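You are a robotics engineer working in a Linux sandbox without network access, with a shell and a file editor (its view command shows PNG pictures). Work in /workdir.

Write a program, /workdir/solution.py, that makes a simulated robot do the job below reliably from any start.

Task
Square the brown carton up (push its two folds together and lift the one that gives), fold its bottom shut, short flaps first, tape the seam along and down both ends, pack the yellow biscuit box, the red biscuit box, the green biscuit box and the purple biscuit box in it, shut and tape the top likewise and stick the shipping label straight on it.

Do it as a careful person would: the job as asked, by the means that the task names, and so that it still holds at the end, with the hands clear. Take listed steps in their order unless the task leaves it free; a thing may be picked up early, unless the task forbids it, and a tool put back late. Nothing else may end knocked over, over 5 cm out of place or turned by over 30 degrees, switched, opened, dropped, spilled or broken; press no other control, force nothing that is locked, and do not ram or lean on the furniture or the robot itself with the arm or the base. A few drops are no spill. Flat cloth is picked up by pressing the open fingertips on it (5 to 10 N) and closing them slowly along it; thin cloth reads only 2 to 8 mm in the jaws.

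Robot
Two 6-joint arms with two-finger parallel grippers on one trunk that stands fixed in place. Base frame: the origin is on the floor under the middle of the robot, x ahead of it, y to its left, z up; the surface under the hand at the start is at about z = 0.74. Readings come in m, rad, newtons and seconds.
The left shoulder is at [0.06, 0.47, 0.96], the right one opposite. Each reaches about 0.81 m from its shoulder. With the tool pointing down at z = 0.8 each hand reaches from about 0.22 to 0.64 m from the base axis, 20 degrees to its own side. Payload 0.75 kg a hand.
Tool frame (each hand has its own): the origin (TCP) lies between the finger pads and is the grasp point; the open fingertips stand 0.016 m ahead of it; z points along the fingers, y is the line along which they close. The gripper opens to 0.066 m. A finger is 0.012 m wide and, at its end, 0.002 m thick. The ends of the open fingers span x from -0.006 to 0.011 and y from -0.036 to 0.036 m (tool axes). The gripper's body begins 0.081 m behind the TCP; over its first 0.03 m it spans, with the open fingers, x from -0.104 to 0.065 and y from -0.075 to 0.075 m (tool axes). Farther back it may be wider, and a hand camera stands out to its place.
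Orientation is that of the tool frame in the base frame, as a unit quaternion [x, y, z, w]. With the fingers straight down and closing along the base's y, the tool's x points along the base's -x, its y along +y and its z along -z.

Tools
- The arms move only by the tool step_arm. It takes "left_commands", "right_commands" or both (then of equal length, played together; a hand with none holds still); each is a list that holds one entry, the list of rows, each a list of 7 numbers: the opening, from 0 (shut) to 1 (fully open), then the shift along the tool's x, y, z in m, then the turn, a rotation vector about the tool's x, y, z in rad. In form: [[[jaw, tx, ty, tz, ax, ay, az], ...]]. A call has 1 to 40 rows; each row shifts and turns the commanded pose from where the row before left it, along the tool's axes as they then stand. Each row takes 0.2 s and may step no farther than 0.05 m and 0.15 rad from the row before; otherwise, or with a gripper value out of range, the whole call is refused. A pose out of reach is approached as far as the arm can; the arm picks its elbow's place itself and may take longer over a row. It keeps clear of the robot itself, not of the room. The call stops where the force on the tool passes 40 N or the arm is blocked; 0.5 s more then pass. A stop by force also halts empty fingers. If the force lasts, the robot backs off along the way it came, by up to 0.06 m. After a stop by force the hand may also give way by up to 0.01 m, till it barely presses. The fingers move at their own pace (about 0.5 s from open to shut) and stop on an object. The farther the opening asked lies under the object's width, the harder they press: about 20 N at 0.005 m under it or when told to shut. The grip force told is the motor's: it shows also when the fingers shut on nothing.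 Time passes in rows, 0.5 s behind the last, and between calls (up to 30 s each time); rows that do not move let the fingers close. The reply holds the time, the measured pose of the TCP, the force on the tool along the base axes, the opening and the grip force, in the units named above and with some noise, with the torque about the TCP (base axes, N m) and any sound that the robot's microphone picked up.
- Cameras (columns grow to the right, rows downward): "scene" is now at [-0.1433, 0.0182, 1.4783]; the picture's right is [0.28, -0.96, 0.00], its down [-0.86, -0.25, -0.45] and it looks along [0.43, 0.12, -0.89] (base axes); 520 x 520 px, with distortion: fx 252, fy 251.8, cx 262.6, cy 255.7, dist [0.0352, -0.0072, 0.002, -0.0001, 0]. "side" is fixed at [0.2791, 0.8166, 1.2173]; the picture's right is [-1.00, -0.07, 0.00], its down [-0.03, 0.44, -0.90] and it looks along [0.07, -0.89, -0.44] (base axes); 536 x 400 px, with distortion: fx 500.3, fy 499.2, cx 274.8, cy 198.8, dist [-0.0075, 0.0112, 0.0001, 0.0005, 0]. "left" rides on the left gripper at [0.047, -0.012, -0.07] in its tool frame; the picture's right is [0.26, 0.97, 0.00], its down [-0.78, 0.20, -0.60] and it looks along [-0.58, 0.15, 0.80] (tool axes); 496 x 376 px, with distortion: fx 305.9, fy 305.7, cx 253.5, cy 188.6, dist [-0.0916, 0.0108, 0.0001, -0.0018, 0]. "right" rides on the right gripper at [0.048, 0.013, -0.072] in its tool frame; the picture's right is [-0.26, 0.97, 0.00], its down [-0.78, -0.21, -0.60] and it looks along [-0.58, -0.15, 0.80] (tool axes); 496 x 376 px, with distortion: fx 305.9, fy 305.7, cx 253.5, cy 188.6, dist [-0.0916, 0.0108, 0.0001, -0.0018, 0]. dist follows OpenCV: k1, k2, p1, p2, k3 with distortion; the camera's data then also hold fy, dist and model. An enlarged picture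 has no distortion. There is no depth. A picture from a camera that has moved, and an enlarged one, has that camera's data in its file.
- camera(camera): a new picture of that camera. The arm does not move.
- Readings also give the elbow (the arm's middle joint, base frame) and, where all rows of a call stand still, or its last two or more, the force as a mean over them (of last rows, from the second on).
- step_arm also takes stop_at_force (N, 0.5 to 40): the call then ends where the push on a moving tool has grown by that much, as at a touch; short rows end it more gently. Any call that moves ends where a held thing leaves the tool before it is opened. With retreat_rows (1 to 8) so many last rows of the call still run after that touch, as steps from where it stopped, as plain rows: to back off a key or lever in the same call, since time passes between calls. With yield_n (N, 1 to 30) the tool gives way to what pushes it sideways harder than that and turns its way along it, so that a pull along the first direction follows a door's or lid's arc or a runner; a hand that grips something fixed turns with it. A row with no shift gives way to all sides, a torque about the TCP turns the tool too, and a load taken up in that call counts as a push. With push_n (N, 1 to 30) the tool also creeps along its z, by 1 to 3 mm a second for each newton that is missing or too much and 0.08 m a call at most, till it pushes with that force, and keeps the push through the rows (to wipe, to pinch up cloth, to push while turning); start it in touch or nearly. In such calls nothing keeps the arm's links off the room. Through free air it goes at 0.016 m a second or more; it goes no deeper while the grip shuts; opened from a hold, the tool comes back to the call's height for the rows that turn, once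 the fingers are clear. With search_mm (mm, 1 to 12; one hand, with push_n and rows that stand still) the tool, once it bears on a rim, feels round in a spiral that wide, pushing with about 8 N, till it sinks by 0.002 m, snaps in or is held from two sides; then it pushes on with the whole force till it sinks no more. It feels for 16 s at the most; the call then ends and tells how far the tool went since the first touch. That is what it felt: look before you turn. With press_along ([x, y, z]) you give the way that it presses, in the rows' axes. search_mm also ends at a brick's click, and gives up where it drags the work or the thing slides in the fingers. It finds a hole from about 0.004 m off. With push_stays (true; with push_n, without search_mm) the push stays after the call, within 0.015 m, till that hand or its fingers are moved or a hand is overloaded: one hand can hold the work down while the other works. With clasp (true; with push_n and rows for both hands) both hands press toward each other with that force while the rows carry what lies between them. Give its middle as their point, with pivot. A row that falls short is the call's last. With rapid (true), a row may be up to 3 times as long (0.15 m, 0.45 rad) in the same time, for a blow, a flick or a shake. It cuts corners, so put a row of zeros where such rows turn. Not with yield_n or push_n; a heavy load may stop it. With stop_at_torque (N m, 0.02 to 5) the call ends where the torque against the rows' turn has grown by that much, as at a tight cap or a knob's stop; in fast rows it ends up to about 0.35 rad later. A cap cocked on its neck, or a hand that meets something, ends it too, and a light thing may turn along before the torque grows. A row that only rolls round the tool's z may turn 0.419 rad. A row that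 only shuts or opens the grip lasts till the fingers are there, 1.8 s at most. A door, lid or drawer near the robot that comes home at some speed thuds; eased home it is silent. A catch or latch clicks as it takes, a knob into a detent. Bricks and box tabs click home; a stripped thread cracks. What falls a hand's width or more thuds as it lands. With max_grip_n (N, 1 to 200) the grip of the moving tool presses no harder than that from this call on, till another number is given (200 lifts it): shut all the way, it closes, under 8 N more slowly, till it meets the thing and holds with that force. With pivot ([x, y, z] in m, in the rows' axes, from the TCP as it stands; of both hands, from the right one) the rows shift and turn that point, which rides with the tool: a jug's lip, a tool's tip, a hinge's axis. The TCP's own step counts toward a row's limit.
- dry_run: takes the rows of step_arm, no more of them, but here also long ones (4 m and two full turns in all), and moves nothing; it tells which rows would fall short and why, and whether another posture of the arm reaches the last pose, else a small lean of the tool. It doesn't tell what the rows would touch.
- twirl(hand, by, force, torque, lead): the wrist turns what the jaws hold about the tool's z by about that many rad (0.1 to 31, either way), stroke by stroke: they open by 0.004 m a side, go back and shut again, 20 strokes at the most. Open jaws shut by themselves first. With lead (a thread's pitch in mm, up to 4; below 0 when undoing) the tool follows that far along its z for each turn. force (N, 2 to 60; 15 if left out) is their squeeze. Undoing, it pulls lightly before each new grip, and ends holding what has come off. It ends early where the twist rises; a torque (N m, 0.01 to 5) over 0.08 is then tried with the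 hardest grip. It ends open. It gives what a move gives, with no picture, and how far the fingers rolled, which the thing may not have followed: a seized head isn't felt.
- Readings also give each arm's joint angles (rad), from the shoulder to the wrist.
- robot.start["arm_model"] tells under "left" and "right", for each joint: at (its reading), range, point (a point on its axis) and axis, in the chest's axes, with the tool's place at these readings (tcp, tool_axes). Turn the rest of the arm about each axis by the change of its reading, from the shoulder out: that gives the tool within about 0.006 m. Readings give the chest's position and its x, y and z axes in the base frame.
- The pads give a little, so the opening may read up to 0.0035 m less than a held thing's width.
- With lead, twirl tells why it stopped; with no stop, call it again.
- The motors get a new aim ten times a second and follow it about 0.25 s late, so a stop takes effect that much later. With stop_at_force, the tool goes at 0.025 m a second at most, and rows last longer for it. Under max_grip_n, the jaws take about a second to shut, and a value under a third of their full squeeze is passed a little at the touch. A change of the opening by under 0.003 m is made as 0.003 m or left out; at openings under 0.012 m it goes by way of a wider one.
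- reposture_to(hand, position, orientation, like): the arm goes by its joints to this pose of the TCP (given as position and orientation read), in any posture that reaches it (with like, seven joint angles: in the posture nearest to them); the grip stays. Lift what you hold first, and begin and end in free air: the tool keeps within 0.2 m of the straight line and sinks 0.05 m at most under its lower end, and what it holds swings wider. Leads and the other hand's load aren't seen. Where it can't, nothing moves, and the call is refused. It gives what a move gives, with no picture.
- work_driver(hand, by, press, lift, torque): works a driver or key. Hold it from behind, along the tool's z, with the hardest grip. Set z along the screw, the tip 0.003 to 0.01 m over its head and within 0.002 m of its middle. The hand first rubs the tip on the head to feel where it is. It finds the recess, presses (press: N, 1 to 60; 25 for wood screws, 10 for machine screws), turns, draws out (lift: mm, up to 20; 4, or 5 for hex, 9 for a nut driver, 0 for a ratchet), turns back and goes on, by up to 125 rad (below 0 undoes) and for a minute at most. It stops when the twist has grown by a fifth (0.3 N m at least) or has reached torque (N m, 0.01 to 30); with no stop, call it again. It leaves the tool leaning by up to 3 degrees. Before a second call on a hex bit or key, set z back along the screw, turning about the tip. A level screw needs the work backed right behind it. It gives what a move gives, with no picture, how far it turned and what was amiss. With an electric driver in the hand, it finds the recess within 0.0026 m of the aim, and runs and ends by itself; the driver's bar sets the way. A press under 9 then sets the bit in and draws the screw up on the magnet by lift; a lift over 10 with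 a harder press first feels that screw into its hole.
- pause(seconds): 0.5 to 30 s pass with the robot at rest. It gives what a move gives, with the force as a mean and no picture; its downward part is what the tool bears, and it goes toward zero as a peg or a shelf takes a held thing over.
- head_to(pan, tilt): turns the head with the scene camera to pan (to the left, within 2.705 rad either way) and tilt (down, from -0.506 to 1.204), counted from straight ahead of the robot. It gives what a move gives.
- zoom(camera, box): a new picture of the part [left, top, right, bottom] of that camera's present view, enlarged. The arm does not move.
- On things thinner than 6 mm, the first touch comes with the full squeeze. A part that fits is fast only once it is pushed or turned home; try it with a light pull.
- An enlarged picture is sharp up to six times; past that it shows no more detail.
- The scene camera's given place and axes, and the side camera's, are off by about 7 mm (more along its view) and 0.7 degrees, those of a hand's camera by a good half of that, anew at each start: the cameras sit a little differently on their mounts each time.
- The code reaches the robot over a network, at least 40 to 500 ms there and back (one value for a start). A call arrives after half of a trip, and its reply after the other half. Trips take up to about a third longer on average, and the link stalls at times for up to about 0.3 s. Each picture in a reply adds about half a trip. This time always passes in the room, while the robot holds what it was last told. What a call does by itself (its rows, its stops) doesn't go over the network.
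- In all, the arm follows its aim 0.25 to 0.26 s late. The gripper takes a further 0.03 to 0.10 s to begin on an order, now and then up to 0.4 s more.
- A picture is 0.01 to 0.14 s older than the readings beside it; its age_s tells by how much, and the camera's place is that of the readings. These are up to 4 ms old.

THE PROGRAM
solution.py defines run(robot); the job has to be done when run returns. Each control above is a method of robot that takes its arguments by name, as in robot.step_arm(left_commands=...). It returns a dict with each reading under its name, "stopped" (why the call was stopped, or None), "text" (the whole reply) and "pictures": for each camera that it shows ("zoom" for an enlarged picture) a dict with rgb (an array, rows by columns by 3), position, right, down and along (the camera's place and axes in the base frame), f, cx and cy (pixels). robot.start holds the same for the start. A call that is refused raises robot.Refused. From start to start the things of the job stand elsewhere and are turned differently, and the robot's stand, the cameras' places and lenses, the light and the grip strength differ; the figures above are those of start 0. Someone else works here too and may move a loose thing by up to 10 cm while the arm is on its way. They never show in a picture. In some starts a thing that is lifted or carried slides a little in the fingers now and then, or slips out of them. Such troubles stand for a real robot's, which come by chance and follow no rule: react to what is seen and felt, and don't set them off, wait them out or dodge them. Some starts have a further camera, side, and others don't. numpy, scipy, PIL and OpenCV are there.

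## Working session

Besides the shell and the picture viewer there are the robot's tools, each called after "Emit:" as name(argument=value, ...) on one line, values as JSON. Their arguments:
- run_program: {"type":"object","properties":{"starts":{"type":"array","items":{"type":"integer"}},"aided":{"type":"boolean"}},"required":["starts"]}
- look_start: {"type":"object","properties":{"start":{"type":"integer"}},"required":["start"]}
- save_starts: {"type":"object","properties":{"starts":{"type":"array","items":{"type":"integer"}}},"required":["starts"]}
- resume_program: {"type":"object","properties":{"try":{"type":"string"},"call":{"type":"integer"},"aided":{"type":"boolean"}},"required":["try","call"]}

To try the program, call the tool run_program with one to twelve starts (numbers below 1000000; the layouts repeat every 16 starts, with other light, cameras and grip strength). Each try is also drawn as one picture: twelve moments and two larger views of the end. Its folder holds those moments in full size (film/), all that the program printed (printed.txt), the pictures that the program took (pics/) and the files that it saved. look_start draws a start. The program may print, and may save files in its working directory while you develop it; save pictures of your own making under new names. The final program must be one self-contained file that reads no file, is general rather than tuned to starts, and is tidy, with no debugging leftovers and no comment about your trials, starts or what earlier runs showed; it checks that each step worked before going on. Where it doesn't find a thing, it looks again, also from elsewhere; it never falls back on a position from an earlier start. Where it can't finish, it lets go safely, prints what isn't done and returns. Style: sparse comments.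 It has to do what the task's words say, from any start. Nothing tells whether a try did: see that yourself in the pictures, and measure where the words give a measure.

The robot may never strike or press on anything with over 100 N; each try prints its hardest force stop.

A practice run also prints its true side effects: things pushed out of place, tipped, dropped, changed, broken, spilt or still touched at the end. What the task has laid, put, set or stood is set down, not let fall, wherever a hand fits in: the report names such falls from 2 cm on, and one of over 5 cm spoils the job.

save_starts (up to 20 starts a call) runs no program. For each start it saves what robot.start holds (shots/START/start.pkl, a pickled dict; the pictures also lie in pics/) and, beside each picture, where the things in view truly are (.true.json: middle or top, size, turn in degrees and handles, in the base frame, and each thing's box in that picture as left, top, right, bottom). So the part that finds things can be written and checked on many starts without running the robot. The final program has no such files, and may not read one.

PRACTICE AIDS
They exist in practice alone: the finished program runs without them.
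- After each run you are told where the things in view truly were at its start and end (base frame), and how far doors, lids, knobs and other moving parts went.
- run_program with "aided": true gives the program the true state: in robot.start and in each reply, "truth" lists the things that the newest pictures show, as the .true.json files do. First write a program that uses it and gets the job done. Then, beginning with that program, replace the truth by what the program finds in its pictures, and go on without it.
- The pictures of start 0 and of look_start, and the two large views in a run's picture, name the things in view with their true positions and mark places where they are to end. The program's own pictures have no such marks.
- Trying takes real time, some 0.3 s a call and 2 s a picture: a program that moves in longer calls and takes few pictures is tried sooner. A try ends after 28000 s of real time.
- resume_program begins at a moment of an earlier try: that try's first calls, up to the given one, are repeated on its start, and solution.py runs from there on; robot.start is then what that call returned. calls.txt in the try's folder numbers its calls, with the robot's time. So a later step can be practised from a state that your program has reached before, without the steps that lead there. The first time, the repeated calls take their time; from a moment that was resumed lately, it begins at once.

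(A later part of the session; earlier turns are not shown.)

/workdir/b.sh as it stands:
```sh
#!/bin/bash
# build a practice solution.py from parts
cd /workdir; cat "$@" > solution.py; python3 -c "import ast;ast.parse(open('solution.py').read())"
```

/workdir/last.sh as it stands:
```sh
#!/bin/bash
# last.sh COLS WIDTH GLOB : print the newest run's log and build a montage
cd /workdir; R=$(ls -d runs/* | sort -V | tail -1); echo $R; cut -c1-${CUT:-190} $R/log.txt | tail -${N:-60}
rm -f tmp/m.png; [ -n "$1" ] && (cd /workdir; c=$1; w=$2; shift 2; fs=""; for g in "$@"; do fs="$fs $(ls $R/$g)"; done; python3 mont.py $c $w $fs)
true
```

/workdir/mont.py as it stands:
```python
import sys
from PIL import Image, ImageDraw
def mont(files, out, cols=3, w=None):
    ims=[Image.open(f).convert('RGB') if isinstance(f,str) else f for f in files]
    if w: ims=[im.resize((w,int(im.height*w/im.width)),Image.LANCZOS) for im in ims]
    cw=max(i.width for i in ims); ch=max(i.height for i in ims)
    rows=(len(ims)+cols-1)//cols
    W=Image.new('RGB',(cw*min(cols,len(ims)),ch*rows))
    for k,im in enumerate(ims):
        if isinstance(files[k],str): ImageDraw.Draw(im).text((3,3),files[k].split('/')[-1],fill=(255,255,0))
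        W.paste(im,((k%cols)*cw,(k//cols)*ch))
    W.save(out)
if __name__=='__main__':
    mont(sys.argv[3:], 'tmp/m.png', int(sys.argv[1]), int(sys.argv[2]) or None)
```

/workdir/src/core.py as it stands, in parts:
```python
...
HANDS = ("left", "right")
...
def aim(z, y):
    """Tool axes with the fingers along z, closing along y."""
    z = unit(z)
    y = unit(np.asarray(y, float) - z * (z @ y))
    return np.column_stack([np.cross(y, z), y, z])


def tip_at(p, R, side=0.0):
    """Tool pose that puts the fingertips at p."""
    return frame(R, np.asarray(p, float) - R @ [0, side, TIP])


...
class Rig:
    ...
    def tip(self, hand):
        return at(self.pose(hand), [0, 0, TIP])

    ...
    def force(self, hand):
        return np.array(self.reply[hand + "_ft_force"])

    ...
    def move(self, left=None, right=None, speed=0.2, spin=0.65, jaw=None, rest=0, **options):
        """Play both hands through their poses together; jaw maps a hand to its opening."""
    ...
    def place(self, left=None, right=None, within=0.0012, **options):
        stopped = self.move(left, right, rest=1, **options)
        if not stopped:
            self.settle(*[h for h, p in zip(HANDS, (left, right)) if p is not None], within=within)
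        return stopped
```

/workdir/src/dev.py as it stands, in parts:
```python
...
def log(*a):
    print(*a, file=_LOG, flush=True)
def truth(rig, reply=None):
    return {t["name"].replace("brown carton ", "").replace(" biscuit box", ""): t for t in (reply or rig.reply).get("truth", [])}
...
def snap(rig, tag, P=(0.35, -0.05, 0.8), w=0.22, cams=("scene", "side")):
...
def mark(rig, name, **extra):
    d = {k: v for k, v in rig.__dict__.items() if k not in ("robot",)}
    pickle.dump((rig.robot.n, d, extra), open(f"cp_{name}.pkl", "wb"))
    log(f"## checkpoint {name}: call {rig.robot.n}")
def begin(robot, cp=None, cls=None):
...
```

```bash
cd /workdir && N=40 ./last.sh 3 500 's0*side.png'
```

```text
runs/010_start3
above t=30.9 r tip [ 0.2458 -0.1302  1.0194] err mm [-0.6 -0.1 -1.6] deg [-0.2  0.2  0.2] F [ 5.5  9.6 -3. ] o 0.0218 24.7 
   gun ([0.224, -0.101, 0.921], 99.0, 82, [[0.243, -0.113, 1.013]], [0.764, 1.078]) [0.333, -0.138, 0.75] ['red tape gun']
z0.765 t=32.5 r tip [ 0.2454 -0.1293  1.0051] err mm [-1.1  0.6 -0.9] deg [ 0.4 -0.1  0.2] F [1.6 1.9 2.2] o 0.0218 24.6 
   gun ([0.224, -0.101, 0.907], 98.0, 82, [[0.243, -0.112, 0.999]], [0.75, 1.064]) [0.333, -0.138, 0.75] ['red tape gun']
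z0.758 t=33.7 r tip [ 0.2456 -0.1282  1.0048] err mm [-1.   1.6  5.8] deg [ 0.9 -0.2  0.2] F [ 2.9  3.5 12. ] o 0.0218 24.9 
   gun ([0.224, -0.1, 0.906], 98.0, 83, [[0.243, -0.112, 0.999]], [0.75, 1.063]) [0.333, -0.138, 0.75] ['red tape gun']
z0.752 t=34.7 r tip [ 0.2455 -0.1275  1.0045] err mm [-1.2  2.  11.5] deg [ 1.7 -0.6  0.2] F [ 0.7  3.2 16.6] o 0.0218 24.8 
   gun ([0.224, -0.1, 0.906], 98.0, 83, [[0.243, -0.111, 0.999]], [0.749, 1.063]) [0.333, -0.138, 0.75] ['red tape gun']
x0.31 t=36.9 r tip [ 0.2736 -0.1302  0.9987] err mm [-2.9 -0.3  3.7] deg [ 0.3 -0.   0. ] F [-5.6 -5.9 -3.1] o 0.0218 25.2 
   gun ([0.254, -0.09, 0.905], 91.0, 76, [[0.272, -0.112, 0.995]], [0.748, 1.061]) [0.333, -0.138, 0.75] ['red tape gun']
x0.35 t=39.1 r tip [ 0.3139 -0.1306  0.9984] err mm [-2.6 -0.6  3.4] deg [ 0.2  0.2 -0.1] F [-6.7 -7.  -3.9] o 0.0218 25.7 
   gun ([0.294, -0.09, 0.905], 92.0, 76, [[0.312, -0.113, 0.995]], [0.748, 1.062]) [0.333, -0.138, 0.75] ['red tape gun']
x0.39 t=41.3 r tip [ 0.3541 -0.1303  0.9978] err mm [-2.3 -0.4  2.8] deg [0.4 0.4 0.2] F [-8.1 -7.8 -4.7] o 0.0218 25.2 
   gun ([0.334, -0.089, 0.905], 93.0, 76, [[0.353, -0.112, 0.995]], [0.748, 1.062]) [0.333, -0.139, 0.75] ['red tape gun']
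## checkpoint rolled: call 34
lean-15 t=44.1 r tip [ 0.2951 -0.1299  0.9835] err mm [-0.2  0.   2.3] deg [ 0.6 -0.1 -0.7] F [6.3 9.3 0. ] o 0.0218 25.5 
   gun ([0.301, -0.09, 0.887], 44.0, 76, [[0.294, -0.114, 0.979]], [0.72, 1.053]) [0.333, -0.139, 0.75] ['red tape gun']
lean-25 t=45.9 r tip [ 0.2584 -0.1302  0.965 ] err mm [ 0.6 -0.3  3.7] deg [ 0.7 -0.2 -0.5] F [ 3.2  7.2 -0.4] o 0.0218 25.4 
   gun ([0.281, -0.093, 0.87], 30.0, 77, [[0.257, -0.116, 0.959]], [0.702, 1.038]) [0.333, -0.139, 0.75] ['red tape gun']
lean-35 t=47.7 r tip [ 0.2272 -0.1303  0.9394] err mm [ 2.8 -0.5  4.1] deg [ 0.8 -0.5 -0.2] F [0.5 1.3 3.5] o 0.0218 25.0 
   gun ([0.267, -0.096, 0.849], 22.0, 79, [[0.228, -0.118, 0.933]], [0.686, 1.012]) [0.333, -0.139, 0.75] ['red tape gun']
lean-42 t=49.5 r tip [ 0.2061 -0.1277  0.9253] err mm [ 2.   2.1 11.3] deg [ 1.  -1.3 -0.2] F [-2.5 -0.4 11.4] o 0.0218 25.5 
   gun ([0.259, -0.097, 0.841], 18.0, 80, [[0.208, -0.118, 0.918]], [0.685, 0.997]) None ['red tape gun']
lean-48 t=51.1 r tip [ 0.1897 -0.1264  0.9059] err mm [ 0.9  3.3 12.2] deg [ 1.6 -1.4  0.2] F [-3.8 -2.  13.2] o 0.0226 25.1 
   gun ([0.257, -0.091, 0.836], 18.0, 79, [[0.192, -0.117, 0.901]], [0.697, 0.976]) None ['red tape gun']
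up t=53.3 r tip [ 0.1874 -0.1329  0.9339] err mm [-1.  -2.7 -2.4] deg [-0.4  0.4 -0.5] F [ -0.8   0.  -10.3] o 0.0218 24.8 
   gun ([0.244, -0.106, 0.85], 14.0, 84, [[0.189, -0.122, 0.926]], [0.697, 1.003]) [0.333, -0.139, 0.75] ['red tape gun']
```

View /workdir/tmp/m.png

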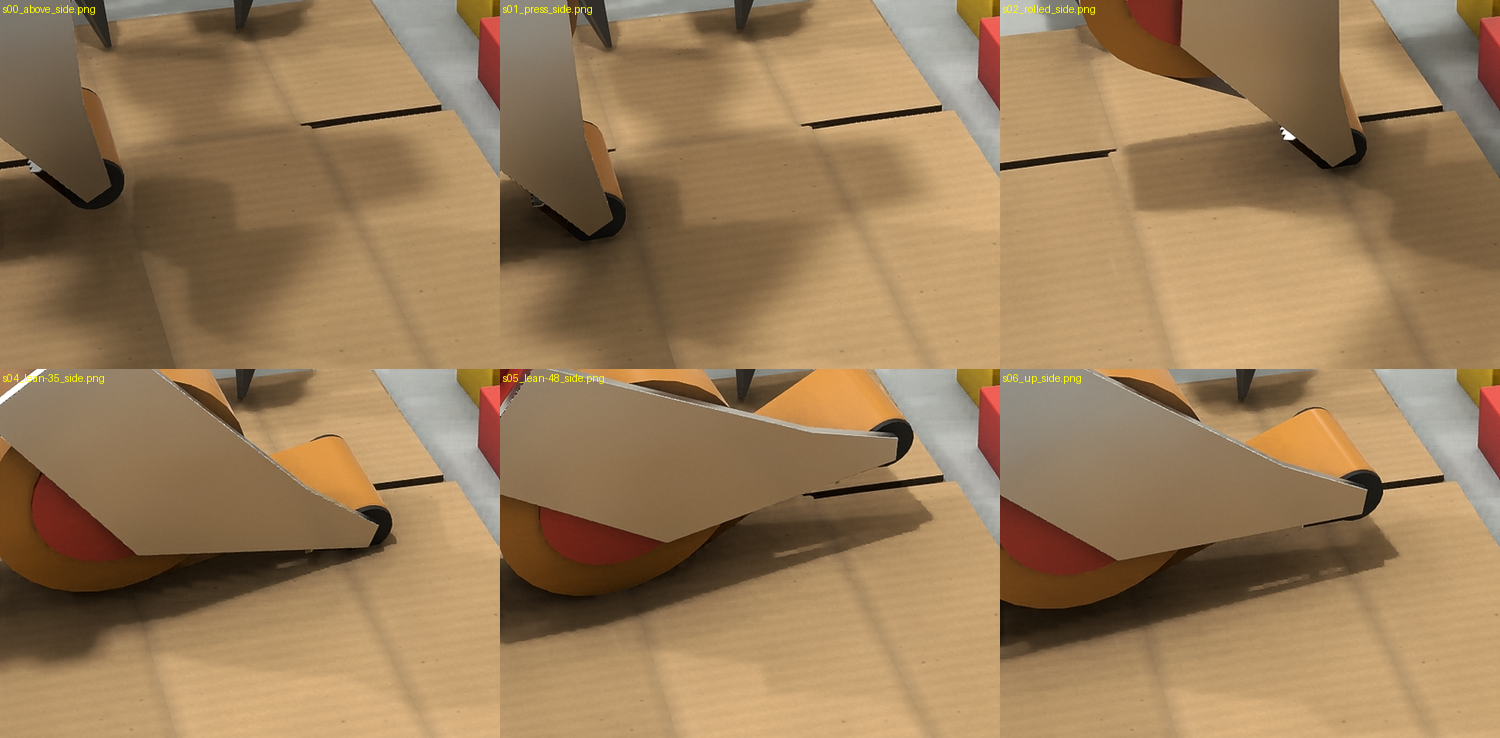

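```bash
cd /workdir
cat > src/exp.py <<'E'
def run(robot):
    rig, _ = begin(robot)
    rig.reply = rig.robot.head_to(pan=-0.08, tilt=0.95)
    rig.reply = rig.robot.camera(camera="scene")
    def short(tag):
        t = truth(rig); c = t.get("brown carton inside", t.get("inside", {}))
        log(tag, *[rig.tip(h) for h in HANDS], rig.force("left"), rig.force("right"), c.get("top"), c.get("yaw"), "wall", [t[k]["now"] for k in ("right wall", "left wall") if k in t], [t[k]["now"] for k in ("front top flap", "left top flap") if k in t])
    RL = aim([0, 0, -1], [0, 1, 0]); RR = aim([0, 0.35, -1], [-1, 0, 0])
    rig.place(tip_at([0.466, 0.012, 0.79], RL), tip_at([0.31, -0.256, 0.79], RR), jaw={"left": 0.45, "right": 0.5})
    rig.move(tip_at([0.466, 0.012, 0.736], RL), tip_at([0.31, -0.256, 0.738], RR), speed=0.04, rest=1); short("down")
    z0 = rig.tip("left")[2]
    rig.place(tip_at([0.466, 0.012, z0 + 0.006], RL), speed=0.03, within=0.0008); short("hover")
    snap(rig, "hover", cams=("left",))
    rig.place(tip_at([0.446, 0.012, z0 + 0.006], RL), speed=0.02); short("push")
    rig.move(tip_at([0.446, 0.012, z0 - 0.008], RL), speed=0.02, rest=1); short("press")
    snap(rig, "press", cams=("left",))
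    mark(rig, "press")
    for y, z in ((-0.235, 0.741), (-0.229, 0.742), (-0.225, 0.755), (-0.222, 0.77), (-0.214, 0.785), (-0.2, 0.8)):
        rig.move(right=tip_at([0.31, y, z], RR), speed=0.03, rest=1); short(f"{y} {z}")
    snap(rig, "lift", w=0.25)
    mark(rig, "lift")
E
./b.sh src/core.py src/dev.py src/exp.py
```

```text
(no output)
```

Emit:
run_program(starts=[3], aided=true)

```text
start 3: the program crashed; ended at 1 s after 2 calls; force stops 0; side effects: none; picture: runs/011_start3/film.png
truly, at the start (base frame, m): brown carton middle [0.33, 0.002, 0.742], turned -90.0 degrees; yellow biscuit box middle [0.529, 0.051, 0.756], turned -179.0 degrees; brown carton inside top [0.29, 0.002, 0.811], turned -90.0 degrees; red biscuit box middle [0.515, -0.021, 0.756], turned -1.0 degrees; green biscuit box middle [0.515, -0.105, 0.756], turned 1.0 degrees; purple biscuit box middle [0.541, -0.204, 0.756], turned 139.0 degrees; shipping label middle [0.433, 0.2, 0.815], turned -90.0 degrees; brown carton back wall middle [0.33, -0.132, 0.75], turned to 178.0 degrees (shut 90.0, open 0.0); brown carton right wall middle [0.33, -0.165, 0.744], turned to 2.0 degrees (shut 90.0, open 0.0); brown carton back bottom flap middle [0.25, -0.132, 0.75], turned to 0.0 degrees (shut 90.0, open 0.0); brown carton back top flap middle [0.41, -0.132, 0.75], turned to 0.0 degrees (shut 90.0, open 0.0); brown carton right bottom flap middle [0.254, -0.165, 0.744], turned to -0.0 degrees (shut 90.0, open 0.0); brown carton right top flap middle [0.406, -0.165, 0.744], turned to -0.0 degrees (shut 90.0, open 0.0); brown carton left bottom flap middle [0.254, 0.035, 0.748], turned to 0.0 degrees (shut 90.0, open 0.0); brown carton front bottom flap middle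 [0.25, 0.002, 0.742], turned to 0.0 degrees (shut 90.0, open 0.0); red tape gun middle [0.383, -0.327, 0.769], turned 0.0 degrees
truly, at the end (base frame, m): brown carton middle [0.33, 0.002, 0.742], turned -90.0 degrees; yellow biscuit box middle [0.529, 0.051, 0.756], turned -179.0 degrees; brown carton inside top [0.29, 0.002, 0.811], turned -90.0 degrees; red biscuit box middle [0.515, -0.021, 0.756], turned -1.0 degrees; green biscuit box middle [0.515, -0.105, 0.756], turned 1.0 degrees; purple biscuit box middle [0.541, -0.204, 0.756], turned 139.0 degrees; shipping label middle [0.433, 0.2, 0.815], turned -90.0 degrees; brown carton back wall middle [0.33, -0.132, 0.75], turned to 178.0 degrees (shut 90.0, open 0.0); brown carton right wall middle [0.33, -0.165, 0.744], turned to 2.0 degrees (shut 90.0, open 0.0); brown carton back bottom flap middle [0.25, -0.132, 0.75], turned to 0.0 degrees (shut 90.0, open 0.0); brown carton back top flap middle [0.41, -0.132, 0.75], turned to 0.0 degrees (shut 90.0, open 0.0); brown carton right bottom flap middle [0.254, -0.165, 0.744], turned to -0.0 degrees (shut 90.0, open 0.0); brown carton right top flap middle [0.406, -0.165, 0.744], turned to -0.0 degrees (shut 90.0, open 0.0); brown carton left bottom flap middle [0.254, 0.035, 0.748], turned to 0.0 degrees (shut 90.0, open 0.0); brown carton front bottom flap middle [0.25, 0.002, 0.742], turned to 0.0 degrees (shut 90.0, open 0.0); red tape gun middle [0.383, -0.327, 0.769], turned 0.0 degrees
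truly, parts that move: brown carton back wall turns from 90 (shut) to 0 (open) degrees: 178 at the start, 178 to 178 on the way, 178 at the end; brown carton right wall turns from 90 (shut) to 0 (open) degrees: 2 at the start, 2 to 2 on the way, 2 at the end; brown carton back bottom flap turns from 90 (shut) to 0 (open) degrees: 0 at the start, 0 to 0 on the way, 0 at the end; brown carton back top flap turns from 90 (shut) to 0 (open) degrees: 0 at the start, 0 to 0 on the way, 0 at the end; brown carton right bottom flap turns from 90 (shut) to 0 (open) degrees: -0 at the start, -0 to -0 on the way, -0 at the end; brown carton right top flap turns from 90 (shut) to 0 (open) degrees: -0 at the start, -0 to -0 on the way, -0 at the end; brown carton left bottom flap turns from 90 (shut) to 0 (open) degrees: 0 at the start, 0 to 0 on the way, 0 at the end; brown carton front bottom flap turns from 90 (shut) to 0 (open) degrees: 0 at the start, 0 to 0 on the way, 0 at the end
Traceback (most recent call last):
  File "solution.py", line 318, in run
    rig.place(tip_at([0.466, 0.012, 0.79], RL), tip_at([0.31, -0.256, 0.79], RR), jaw={"left": 0.45, "right": 0.5})
    ~~~~~~~~~^^^^^^^^^^^^^^^^^^^^^^^^^^^^^^^^^^^^^^^^^^^^^^^^^^^^^^^^^^^^^^^^^^^^^^^^^^^^^^^^^^^^^^^^^^^^^^^^^^^^^^
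  File "solution.py", line 248, in place
    stopped = self.move(left, right, rest=1, **options)
  File "solution.py", line 223, in move
    raise Failed(f"the {h} hand cannot reach {np.round(T[:3, 3], 2)}")
<run_path>.Failed: the left hand cannot reach [0.47 0.01 0.81]
```

```bash
cd /workdir && N=40 ./last.sh 2 500 's0*.png'
```

```text
runs/011_start3ls: cannot access 'runs/011_start3/s0*.png': No such file or directory
Traceback (most recent call last):
  File "/workdir/mont.py", line 14, in <module>
    mont(sys.argv[3:], 'tmp/m.png', int(sys.argv[1]), int(sys.argv[2]) or None)
    ~~~~^^^^^^^^^^^^^^^^^^^^^^^^^^^^^^^^^^^^^^^^^^^^^^^^^^^^^^^^^^^^^^^^^^^^^^^
  File "/workdir/mont.py", line 6, in mont
    cw=max(i.width for i in ims); ch=max(i.height for i in ims)
ValueError: max() iterable argument is empty
```

View /workdir/tmp/m.png

```text
The path /workdir/tmp/m.png does not exist. Please provide a valid path.
```

```bash
cd /workdir && ls && cat src/core.py && cat src/dev.py && cat src/exp.py && cat b.sh last.sh
```

```text
b.sh
last.sh
mont.py
pics
runs
shots
solution.py
src
start0
tmp
tools.py
import cv2
import numpy as np
from scipy.optimize import least_squares
from scipy.spatial.transform import Rotation as Rot

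TABLE = 0.74
TIP = 0.016
HANDS = ("left", "right")
X, Y, Z = np.eye(3)


class Failed(Exception):
    pass


def unit(v):
    v = np.asarray(v, float)
    return v / np.linalg.norm(v)


def turn(axis, deg):
    return Rot.from_rotvec(unit(axis) * np.radians(deg)).as_matrix()


def wrap(deg, period=360.0):
    return (deg + period / 2) % period - period / 2


def frame(R=None, p=(0, 0, 0)):
    T = np.eye(4)
    if R is not None:
        T[:3, :3] = R
    T[:3, 3] = p
    return T


def inv(T):
    return frame(T[:3, :3].T, -T[:3, :3].T @ T[:3, 3])


def at(T, p):
    return np.asarray(p, float) @ T[:3, :3].T + T[:3, 3]


def shifted(T, d):
    return frame(T[:3, :3], T[:3, 3] + d)


def rotvec(R):
    return Rot.from_matrix(R).as_rotvec()


def aim(z, y):
    """Tool axes with the fingers along z, closing along y."""
    z = unit(z)
    y = unit(np.asarray(y, float) - z * (z @ y))
    return np.column_stack([np.cross(y, z), y, z])


def tip_at(p, R, side=0.0):
    """Tool pose that puts the fingertips at p."""
    return frame(R, np.asarray(p, float) - R @ [0, side, TIP])


def blend(A, B, s):
    R = A[:3, :3] @ Rot.from_rotvec(s * rotvec(A[:3, :3].T @ B[:3, :3])).as_matrix()
    return frame(R, A[:3, 3] + s * (B[:3, 3] - A[:3, 3]))


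SHOULDER = {"left": np.array([0.06, 0.47, 0.96]), "right": np.array([0.06, -0.47, 0.96])}
UPPER, FORE, WRIST, CROOK = np.hypot(0.3, 0.06), 0.3, 0.1997, np.arctan2(0.06, 0.3)
LIMITS = np.array([[-3.054, 3.054], [-1.815, 1.221], [0.035, 3.106], [-3.054, 3.054], [-1.832, 2.199], [-3.054, 3.054]])


def joints_for(hand, T, near=None):
    """The six joint angles for a tool pose (wrist branch nearest to near), or None."""
    s = 1.0 if hand == "right" else -1.0
    w = T[:3, 3] - WRIST * T[:3, 2] - SHOULDER[hand]
    head, r, d = np.arctan2(w[1], w[0]), np.hypot(w[0], w[1]), np.linalg.norm(w)
    if not abs(UPPER - FORE) < d < UPPER + FORE:
        return None
    lean = np.arctan2(r, w[2]) - np.arccos((UPPER ** 2 + d * d - FORE ** 2) / (2 * UPPER * d))
    dip = np.arctan2(UPPER * np.cos(lean) - w[2], r - UPPER * np.sin(lean))
    M = (turn(Z, np.degrees(head)) @ turn(Y, np.degrees(dip) + 90)).T @ T[:3, :3]
    bend = np.arccos(np.clip(M[2, 2], -1, 1))
    a, b = np.arctan2(M[1, 2], M[0, 2]), np.arctan2(M[2, 1], -M[2, 0])
    options = []
    for roll, pitch, spin in ((a, bend, b), (a + np.pi, -bend, b + np.pi)):
        q = np.array([s * head, lean - CROOK, dip + np.pi / 2 - lean + CROOK, s * roll, pitch, s * spin])
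        q[[3, 5]] = wrap(q[[3, 5]], 2 * np.pi)
        options.append(q)
    near = np.array([0, 0, 0, 0, 1.0, options[0][5]]) if near is None else near
    return min(options, key=lambda q: np.abs(q - near)[3:].sum())


def pose_for(hand, q):
    s = 1.0 if hand == "right" else -1.0
    head, lean, elbow, roll, pitch, spin = np.degrees(q) * [s, 1, 1, s, 1, s]
    upper = turn(Z, head) @ turn(Y, lean)
    fore = upper @ turn(Y, elbow)
    R = fore @ turn(Z, roll) @ turn(Y, pitch) @ turn(Z, spin)
    return frame(R, SHOULDER[hand] + upper @ [0.06, 0, 0.3] + FORE * fore[:, 2] + WRIST * R[:, 2])


def slack(q):
    return -1.0 if q is None else min((q - LIMITS[:, 0]).min(), (LIMITS[:, 1] - q).min())


class View:
    """A picture with its camera."""

    def __init__(self, pic, fix=None):
        self.rgb = pic["rgb"]
        self.K = np.array([[pic["f"], 0, pic["cx"]], [0, pic.get("fy", pic["f"]), pic["cy"]], [0, 0, 1.0]])
        self.dist = np.array(pic.get("dist", np.zeros(5)), float)
        R = Rot.from_matrix(np.column_stack([pic["right"], pic["down"], pic["along"]])).as_matrix()
        self.told = frame(R, pic["position"])
        self.T = self.told if fix is None else self.told @ fix

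    def project(self, P):
        c = at(inv(self.T), P)
        x, y = c[..., 0] / c[..., 2], c[..., 1] / c[..., 2]
        k1, k2, p1, p2 = self.dist[:4]
        r2 = x * x + y * y
        k = 1 + k1 * r2 + k2 * r2 * r2
        u = x * k + 2 * p1 * x * y + p2 * (r2 + 2 * x * x)
        v = y * k + p1 * (r2 + 2 * y * y) + 2 * p2 * x * y
        return np.stack([self.K[0, 0] * u + self.K[0, 2], self.K[1, 1] * v + self.K[1, 2]], -1)

    def rays(self, uv):
        n = cv2.undistortPoints(np.asarray(uv, float).reshape(-1, 1, 2), self.K, self.dist).reshape(-1, 2)
        return np.column_stack([n, np.ones(len(n))]) @ self.T[:3, :3].T

    def on_plane(self, uv, z):
        d = self.rays(uv)
        return self.T[:3, 3] + d * ((z - self.T[2, 3]) / d[:, 2])[:, None]


class Arm:
    """One arm's aim, and the lead that its command needs to overcome joint friction."""

    def __init__(self, hand, pose, q):
        self.hand, self.jaw = hand, 1.0
        self.band = np.array([[-6, -18, -4, -6, -5, -6], [6, 6, 12, 6, 4, 6]]) * 1e-3
        self.rebase(pose, q)

    def rebase(self, pose, q):
        self.goal = self.cmd = pose
        self.q, self.lead = q, np.zeros(6)

    def command(self, T):
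        q = joints_for(self.hand, T, self.q)
        if q is None:
            raise Failed(f"the {self.hand} hand cannot reach {np.round(T[:3, 3], 2)}")
        self.lead = np.clip(self.lead + 6 * (q - self.q), *self.band)
        last, self.goal, self.q, self.cmd = self.cmd, T, q, pose_for(self.hand, q + self.lead)
        D = inv(last) @ self.cmd
        over = max(np.linalg.norm(D[:3, 3]) / 0.0495, np.linalg.norm(rotvec(D[:3, :3])) / 0.1485)
        if over > 1:
            self.cmd = blend(last, self.cmd, 1 / over)
            D = inv(last) @ self.cmd
        return [float(v) for v in (self.jaw, *D[:3, 3], *rotvec(D[:3, :3]))]

    def learn(self, measured, retry):
        miss = wrap(self.q - joints_for(self.hand, measured, self.q), 2 * np.pi)
        for j, e in enumerate(np.clip(miss, -0.02, 0.02)):
            for side in (0, 1):
                if abs(self.lead[j] - self.band[side, j]) < 5e-4:
                    self.band[side, j] += e * (0.9 if retry else 0.4)
                    self.band[1 - side, j] += 0.25 * e
                    break
            if self.band[1, j] - self.band[0, j] < 0.004:
                self.band[:, j] = self.band[:, j].mean() + np.array([-0.002, 0.002])
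            if retry and abs(e) > (0.0012 if j < 3 else 0.003):
                self.lead[j] = self.band[int(e > 0), j]


class Rig:
    """The two arms, commanded by poses in the base frame."""

    def __init__(self, robot):
        self.robot = robot
        self.reply = robot.start
        self.arms = {h: Arm(h, self.pose(h), self.joints(h)) for h in HANDS}

    def pose(self, hand):
        return frame(Rot.from_quat(self.reply[hand + "_orientation"]).as_matrix(), self.reply[hand + "_position"])

    def tip(self, hand):
        return at(self.pose(hand), [0, 0, TIP])

    def goal(self, hand):
        return self.arms[hand].goal

    def joints(self, hand):
        return np.delete(np.array(self.reply[hand + "_joint angles"]), 2)

    def force(self, hand):
        return np.array(self.reply[hand + "_ft_force"])

    def opening(self, hand):
        return self.reply[hand + "_opening"]

    def move(self, left=None, right=None, speed=0.2, spin=0.65, jaw=None, rest=0, **options):
        """Play both hands through their poses together; jaw maps a hand to its opening."""
        paths = {h: list(np.reshape(p, (-1, 4, 4))) for h, p in zip(HANDS, (left, right)) if p is not None}
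        for h, width in (jaw or {}).items():
            self.arms[h].jaw = width
            paths.setdefault(h, [self.goal(h)])
        steps = {h: [self.goal(h)] for h in paths}
        for i in range(max(map(len, paths.values()))):
            ends = {h: (steps[h][-1], p[min(i, len(p) - 1)]) for h, p in paths.items()}
            n = max(max(np.linalg.norm(B[:3, 3] - A[:3, 3]) / min(0.2 * speed, 0.042),
                        np.linalg.norm(rotvec(A[:3, :3].T @ B[:3, :3])) / min(0.2 * spin, 0.135))
                    for A, B in ends.values())
            n = max(1, int(np.ceil(n - 1e-6)))
            for h, (A, B) in ends.items():
                steps[h] += [blend(A, B, (k + 1) / n) for k in range(n)]
        steps = {h: s[1:] + s[-1:] * rest for h, s in steps.items()}
        for h, s in steps.items():
            for T in s:
                if joints_for(h, T) is None:
                    raise Failed(f"the {h} hand cannot reach {np.round(T[:3, 3], 2)}")
        for first in range(0, len(next(iter(steps.values()))), 40):
            rows = {h + "_commands": [[self.arms[h].command(T) for T in s[first:first + 40]]] for h, s in steps.items()}
            self.reply = self.robot.step_arm(**rows, **options)
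            if self.reply["stopped"] or "push_n" in options:
                for h in steps:
                    self.arms[h].rebase(self.pose(h), self.joints(h))
                if self.reply["stopped"]:
                    return self.reply["stopped"]
        return None

    def go(self, hand, path, jaw=None, **options):
        return self.move(**{hand: path}, jaw=None if jaw is None else {hand: jaw}, **options)

    def settle(self, *hands, within=0.0012, tries=3):
        """In free air, trim the command until the hands stand where they were aimed."""
        for n in range(tries + 1):
            off = [h for h in hands if np.linalg.norm(self.tip(h) - at(self.goal(h), [0, 0, TIP])) > within]
            if not off or n == tries:
                break
            for h in off:
                self.arms[h].learn(self.pose(h), retry=True)
            self.move(**{h: self.goal(h) for h in off}, rest=1)

    def place(self, left=None, right=None, within=0.0012, **options):
        stopped = self.move(left, right, rest=1, **options)
        if not stopped:
            self.settle(*[h for h, p in zip(HANDS, (left, right)) if p is not None], within=within)
        return stopped
import json, pickle, os
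np.set_printoptions(precision=4, suppress=True, linewidth=200)
_LOG = open("log.txt", "w")
def log(*a):
    print(*a, file=_LOG, flush=True)
def truth(rig, reply=None):
    return {t["name"].replace("brown carton ", "").replace(" biscuit box", ""): t for t in (reply or rig.reply).get("truth", [])}
def state(rig, tag="", hands=HANDS):
    for h in hands:
        P = rig.pose(h); C = rig.goal(h)
        log(f"{tag} t={rig.reply['time_s']} {h[0]} tip", at(P, [0, 0, TIP]), "err mm", np.round(1000 * (P[:3, 3] - C[:3, 3]), 1), "deg", np.round(np.degrees(rotvec(P[:3, :3] @ C[:3, :3].T)), 1), "F", rig.force(h), "o", rig.opening(h), rig.reply[h + "_grip_force"], rig.reply["stopped"] or "")
    extra = [l for l in rig.reply["text"].split("\n") if not l.startswith(("time_s", "left_", "right_", "chest", "head", "left joints", "right joints", "truth"))]
    if extra: log("   ", extra)
def carton(rig, tag=""):
    t = truth(rig)
    c = t.get("brown carton")
    log(tag, "carton", c and (c["centre"], c["yaw"], c["tilt"]), {k.replace(" flap", "").replace("bottom", "b").replace("top", "t").replace(" ", "_"): v["now"] for k, v in t.items() if "now" in v})
_N = [0]
def snap(rig, tag, P=(0.35, -0.05, 0.8), w=0.22, cams=("scene", "side")):
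    from PIL import Image
    for c in cams:
        if c in HANDS:
            r = rig.robot.camera(camera=c); pic = r["pictures"][c]
        else:
            if not hasattr(rig, "_full"): rig._full = {}
            if c not in rig._full:
                try: rig._full[c] = rig.robot.camera(camera=c)["pictures"][c]
                except rig.robot.Refused: continue
            v = View(rig._full[c]); uv = v.project(np.array(P)); H, W = v.rgb.shape[:2]
            s = w * v.K[0, 0] / np.linalg.norm(v.T[:3, 3] - P); sy = min(s * H / W, H / 2); s = sy * W / H
            u0 = np.clip(uv[0] - s, 0, W - 2 * s); v0 = np.clip(uv[1] - sy, 0, H - 2 * sy)
            r = rig.robot.zoom(camera=c, box=[int(u0), int(v0), int(u0 + 2 * s), int(v0 + 2 * sy)]); pic = r["pictures"]["zoom"]
        Image.fromarray(pic["rgb"]).save(f"s{_N[0]:02d}_{tag}_{c}.png")
        if "truth" in r: rig.reply["truth"] = r["truth"]
    _N[0] += 1
class Counter:
    """Counts calls so that checkpoints can be resumed."""
    def __init__(self, robot, n=0):
        self._r, self.n, self.start, self.Refused = robot, n, robot.start, robot.Refused
    def __getattr__(self, k):
        f = getattr(self._r, k)
        def call(**kw):
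            self.n += 1
            return f(**kw)
        return call
def mark(rig, name, **extra):
    d = {k: v for k, v in rig.__dict__.items() if k not in ("robot",)}
    pickle.dump((rig.robot.n, d, extra), open(f"cp_{name}.pkl", "wb"))
    log(f"## checkpoint {name}: call {rig.robot.n}")
def begin(robot, cp=None, cls=None):
    import sys, types
    m = types.ModuleType(Rig.__module__); m.__dict__.update(globals()); sys.modules[Rig.__module__] = m
    rig = (cls or Rig)(Counter(robot))
    extra = {}
    if cp:
        n, d, extra = pickle.load(open("/workdir/runs/" + cp, "rb"))
        rig.__dict__.update(d); rig.robot.n = n
    return rig, extra
def run(robot):
    rig, _ = begin(robot)
    rig.reply = rig.robot.head_to(pan=-0.08, tilt=0.95)
    rig.reply = rig.robot.camera(camera="scene")
    def short(tag):
        t = truth(rig); c = t.get("brown carton inside", t.get("inside", {}))
        log(tag, *[rig.tip(h) for h in HANDS], rig.force("left"), rig.force("right"), c.get("top"), c.get("yaw"), "wall", [t[k]["now"] for k in ("right wall", "left wall") if k in t], [t[k]["now"] for k in ("front top flap", "left top flap") if k in t])
    RL = aim([0, 0, -1], [0, 1, 0]); RR = aim([0, 0.35, -1], [-1, 0, 0])
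    rig.place(tip_at([0.466, 0.012, 0.79], RL), tip_at([0.31, -0.256, 0.79], RR), jaw={"left": 0.45, "right": 0.5})
    rig.move(tip_at([0.466, 0.012, 0.736], RL), tip_at([0.31, -0.256, 0.738], RR), speed=0.04, rest=1); short("down")
    z0 = rig.tip("left")[2]
    rig.place(tip_at([0.466, 0.012, z0 + 0.006], RL), speed=0.03, within=0.0008); short("hover")
    snap(rig, "hover", cams=("left",))
    rig.place(tip_at([0.446, 0.012, z0 + 0.006], RL), speed=0.02); short("push")
    rig.move(tip_at([0.446, 0.012, z0 - 0.008], RL), speed=0.02, rest=1); short("press")
    snap(rig, "press", cams=("left",))
    mark(rig, "press")
    for y, z in ((-0.235, 0.741), (-0.229, 0.742), (-0.225, 0.755), (-0.222, 0.77), (-0.214, 0.785), (-0.2, 0.8)):
        rig.move(right=tip_at([0.31, y, z], RR), speed=0.03, rest=1); short(f"{y} {z}")
    snap(rig, "lift", w=0.25)
    mark(rig, "lift")
#!/bin/bash
# build a practice solution.py from parts
cd /workdir; cat "$@" > solution.py; python3 -c "import ast;ast.parse(open('solution.py').read())"
#!/bin/bash
# last.sh COLS WIDTH GLOB : print the newest run's log and build a montage
cd /workdir; R=$(ls -d runs/* | sort -V | tail -1); echo $R; cut -c1-${CUT:-190} $R/log.txt | tail -${N:-60}
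rm -f tmp/m.png; [ -n "$1" ] && (cd /workdir; c=$1; w=$2; shift 2; fs=""; for g in "$@"; do fs="$fs $(ls $R/$g)"; done; python3 mont.py $c $w $fs)
true
```

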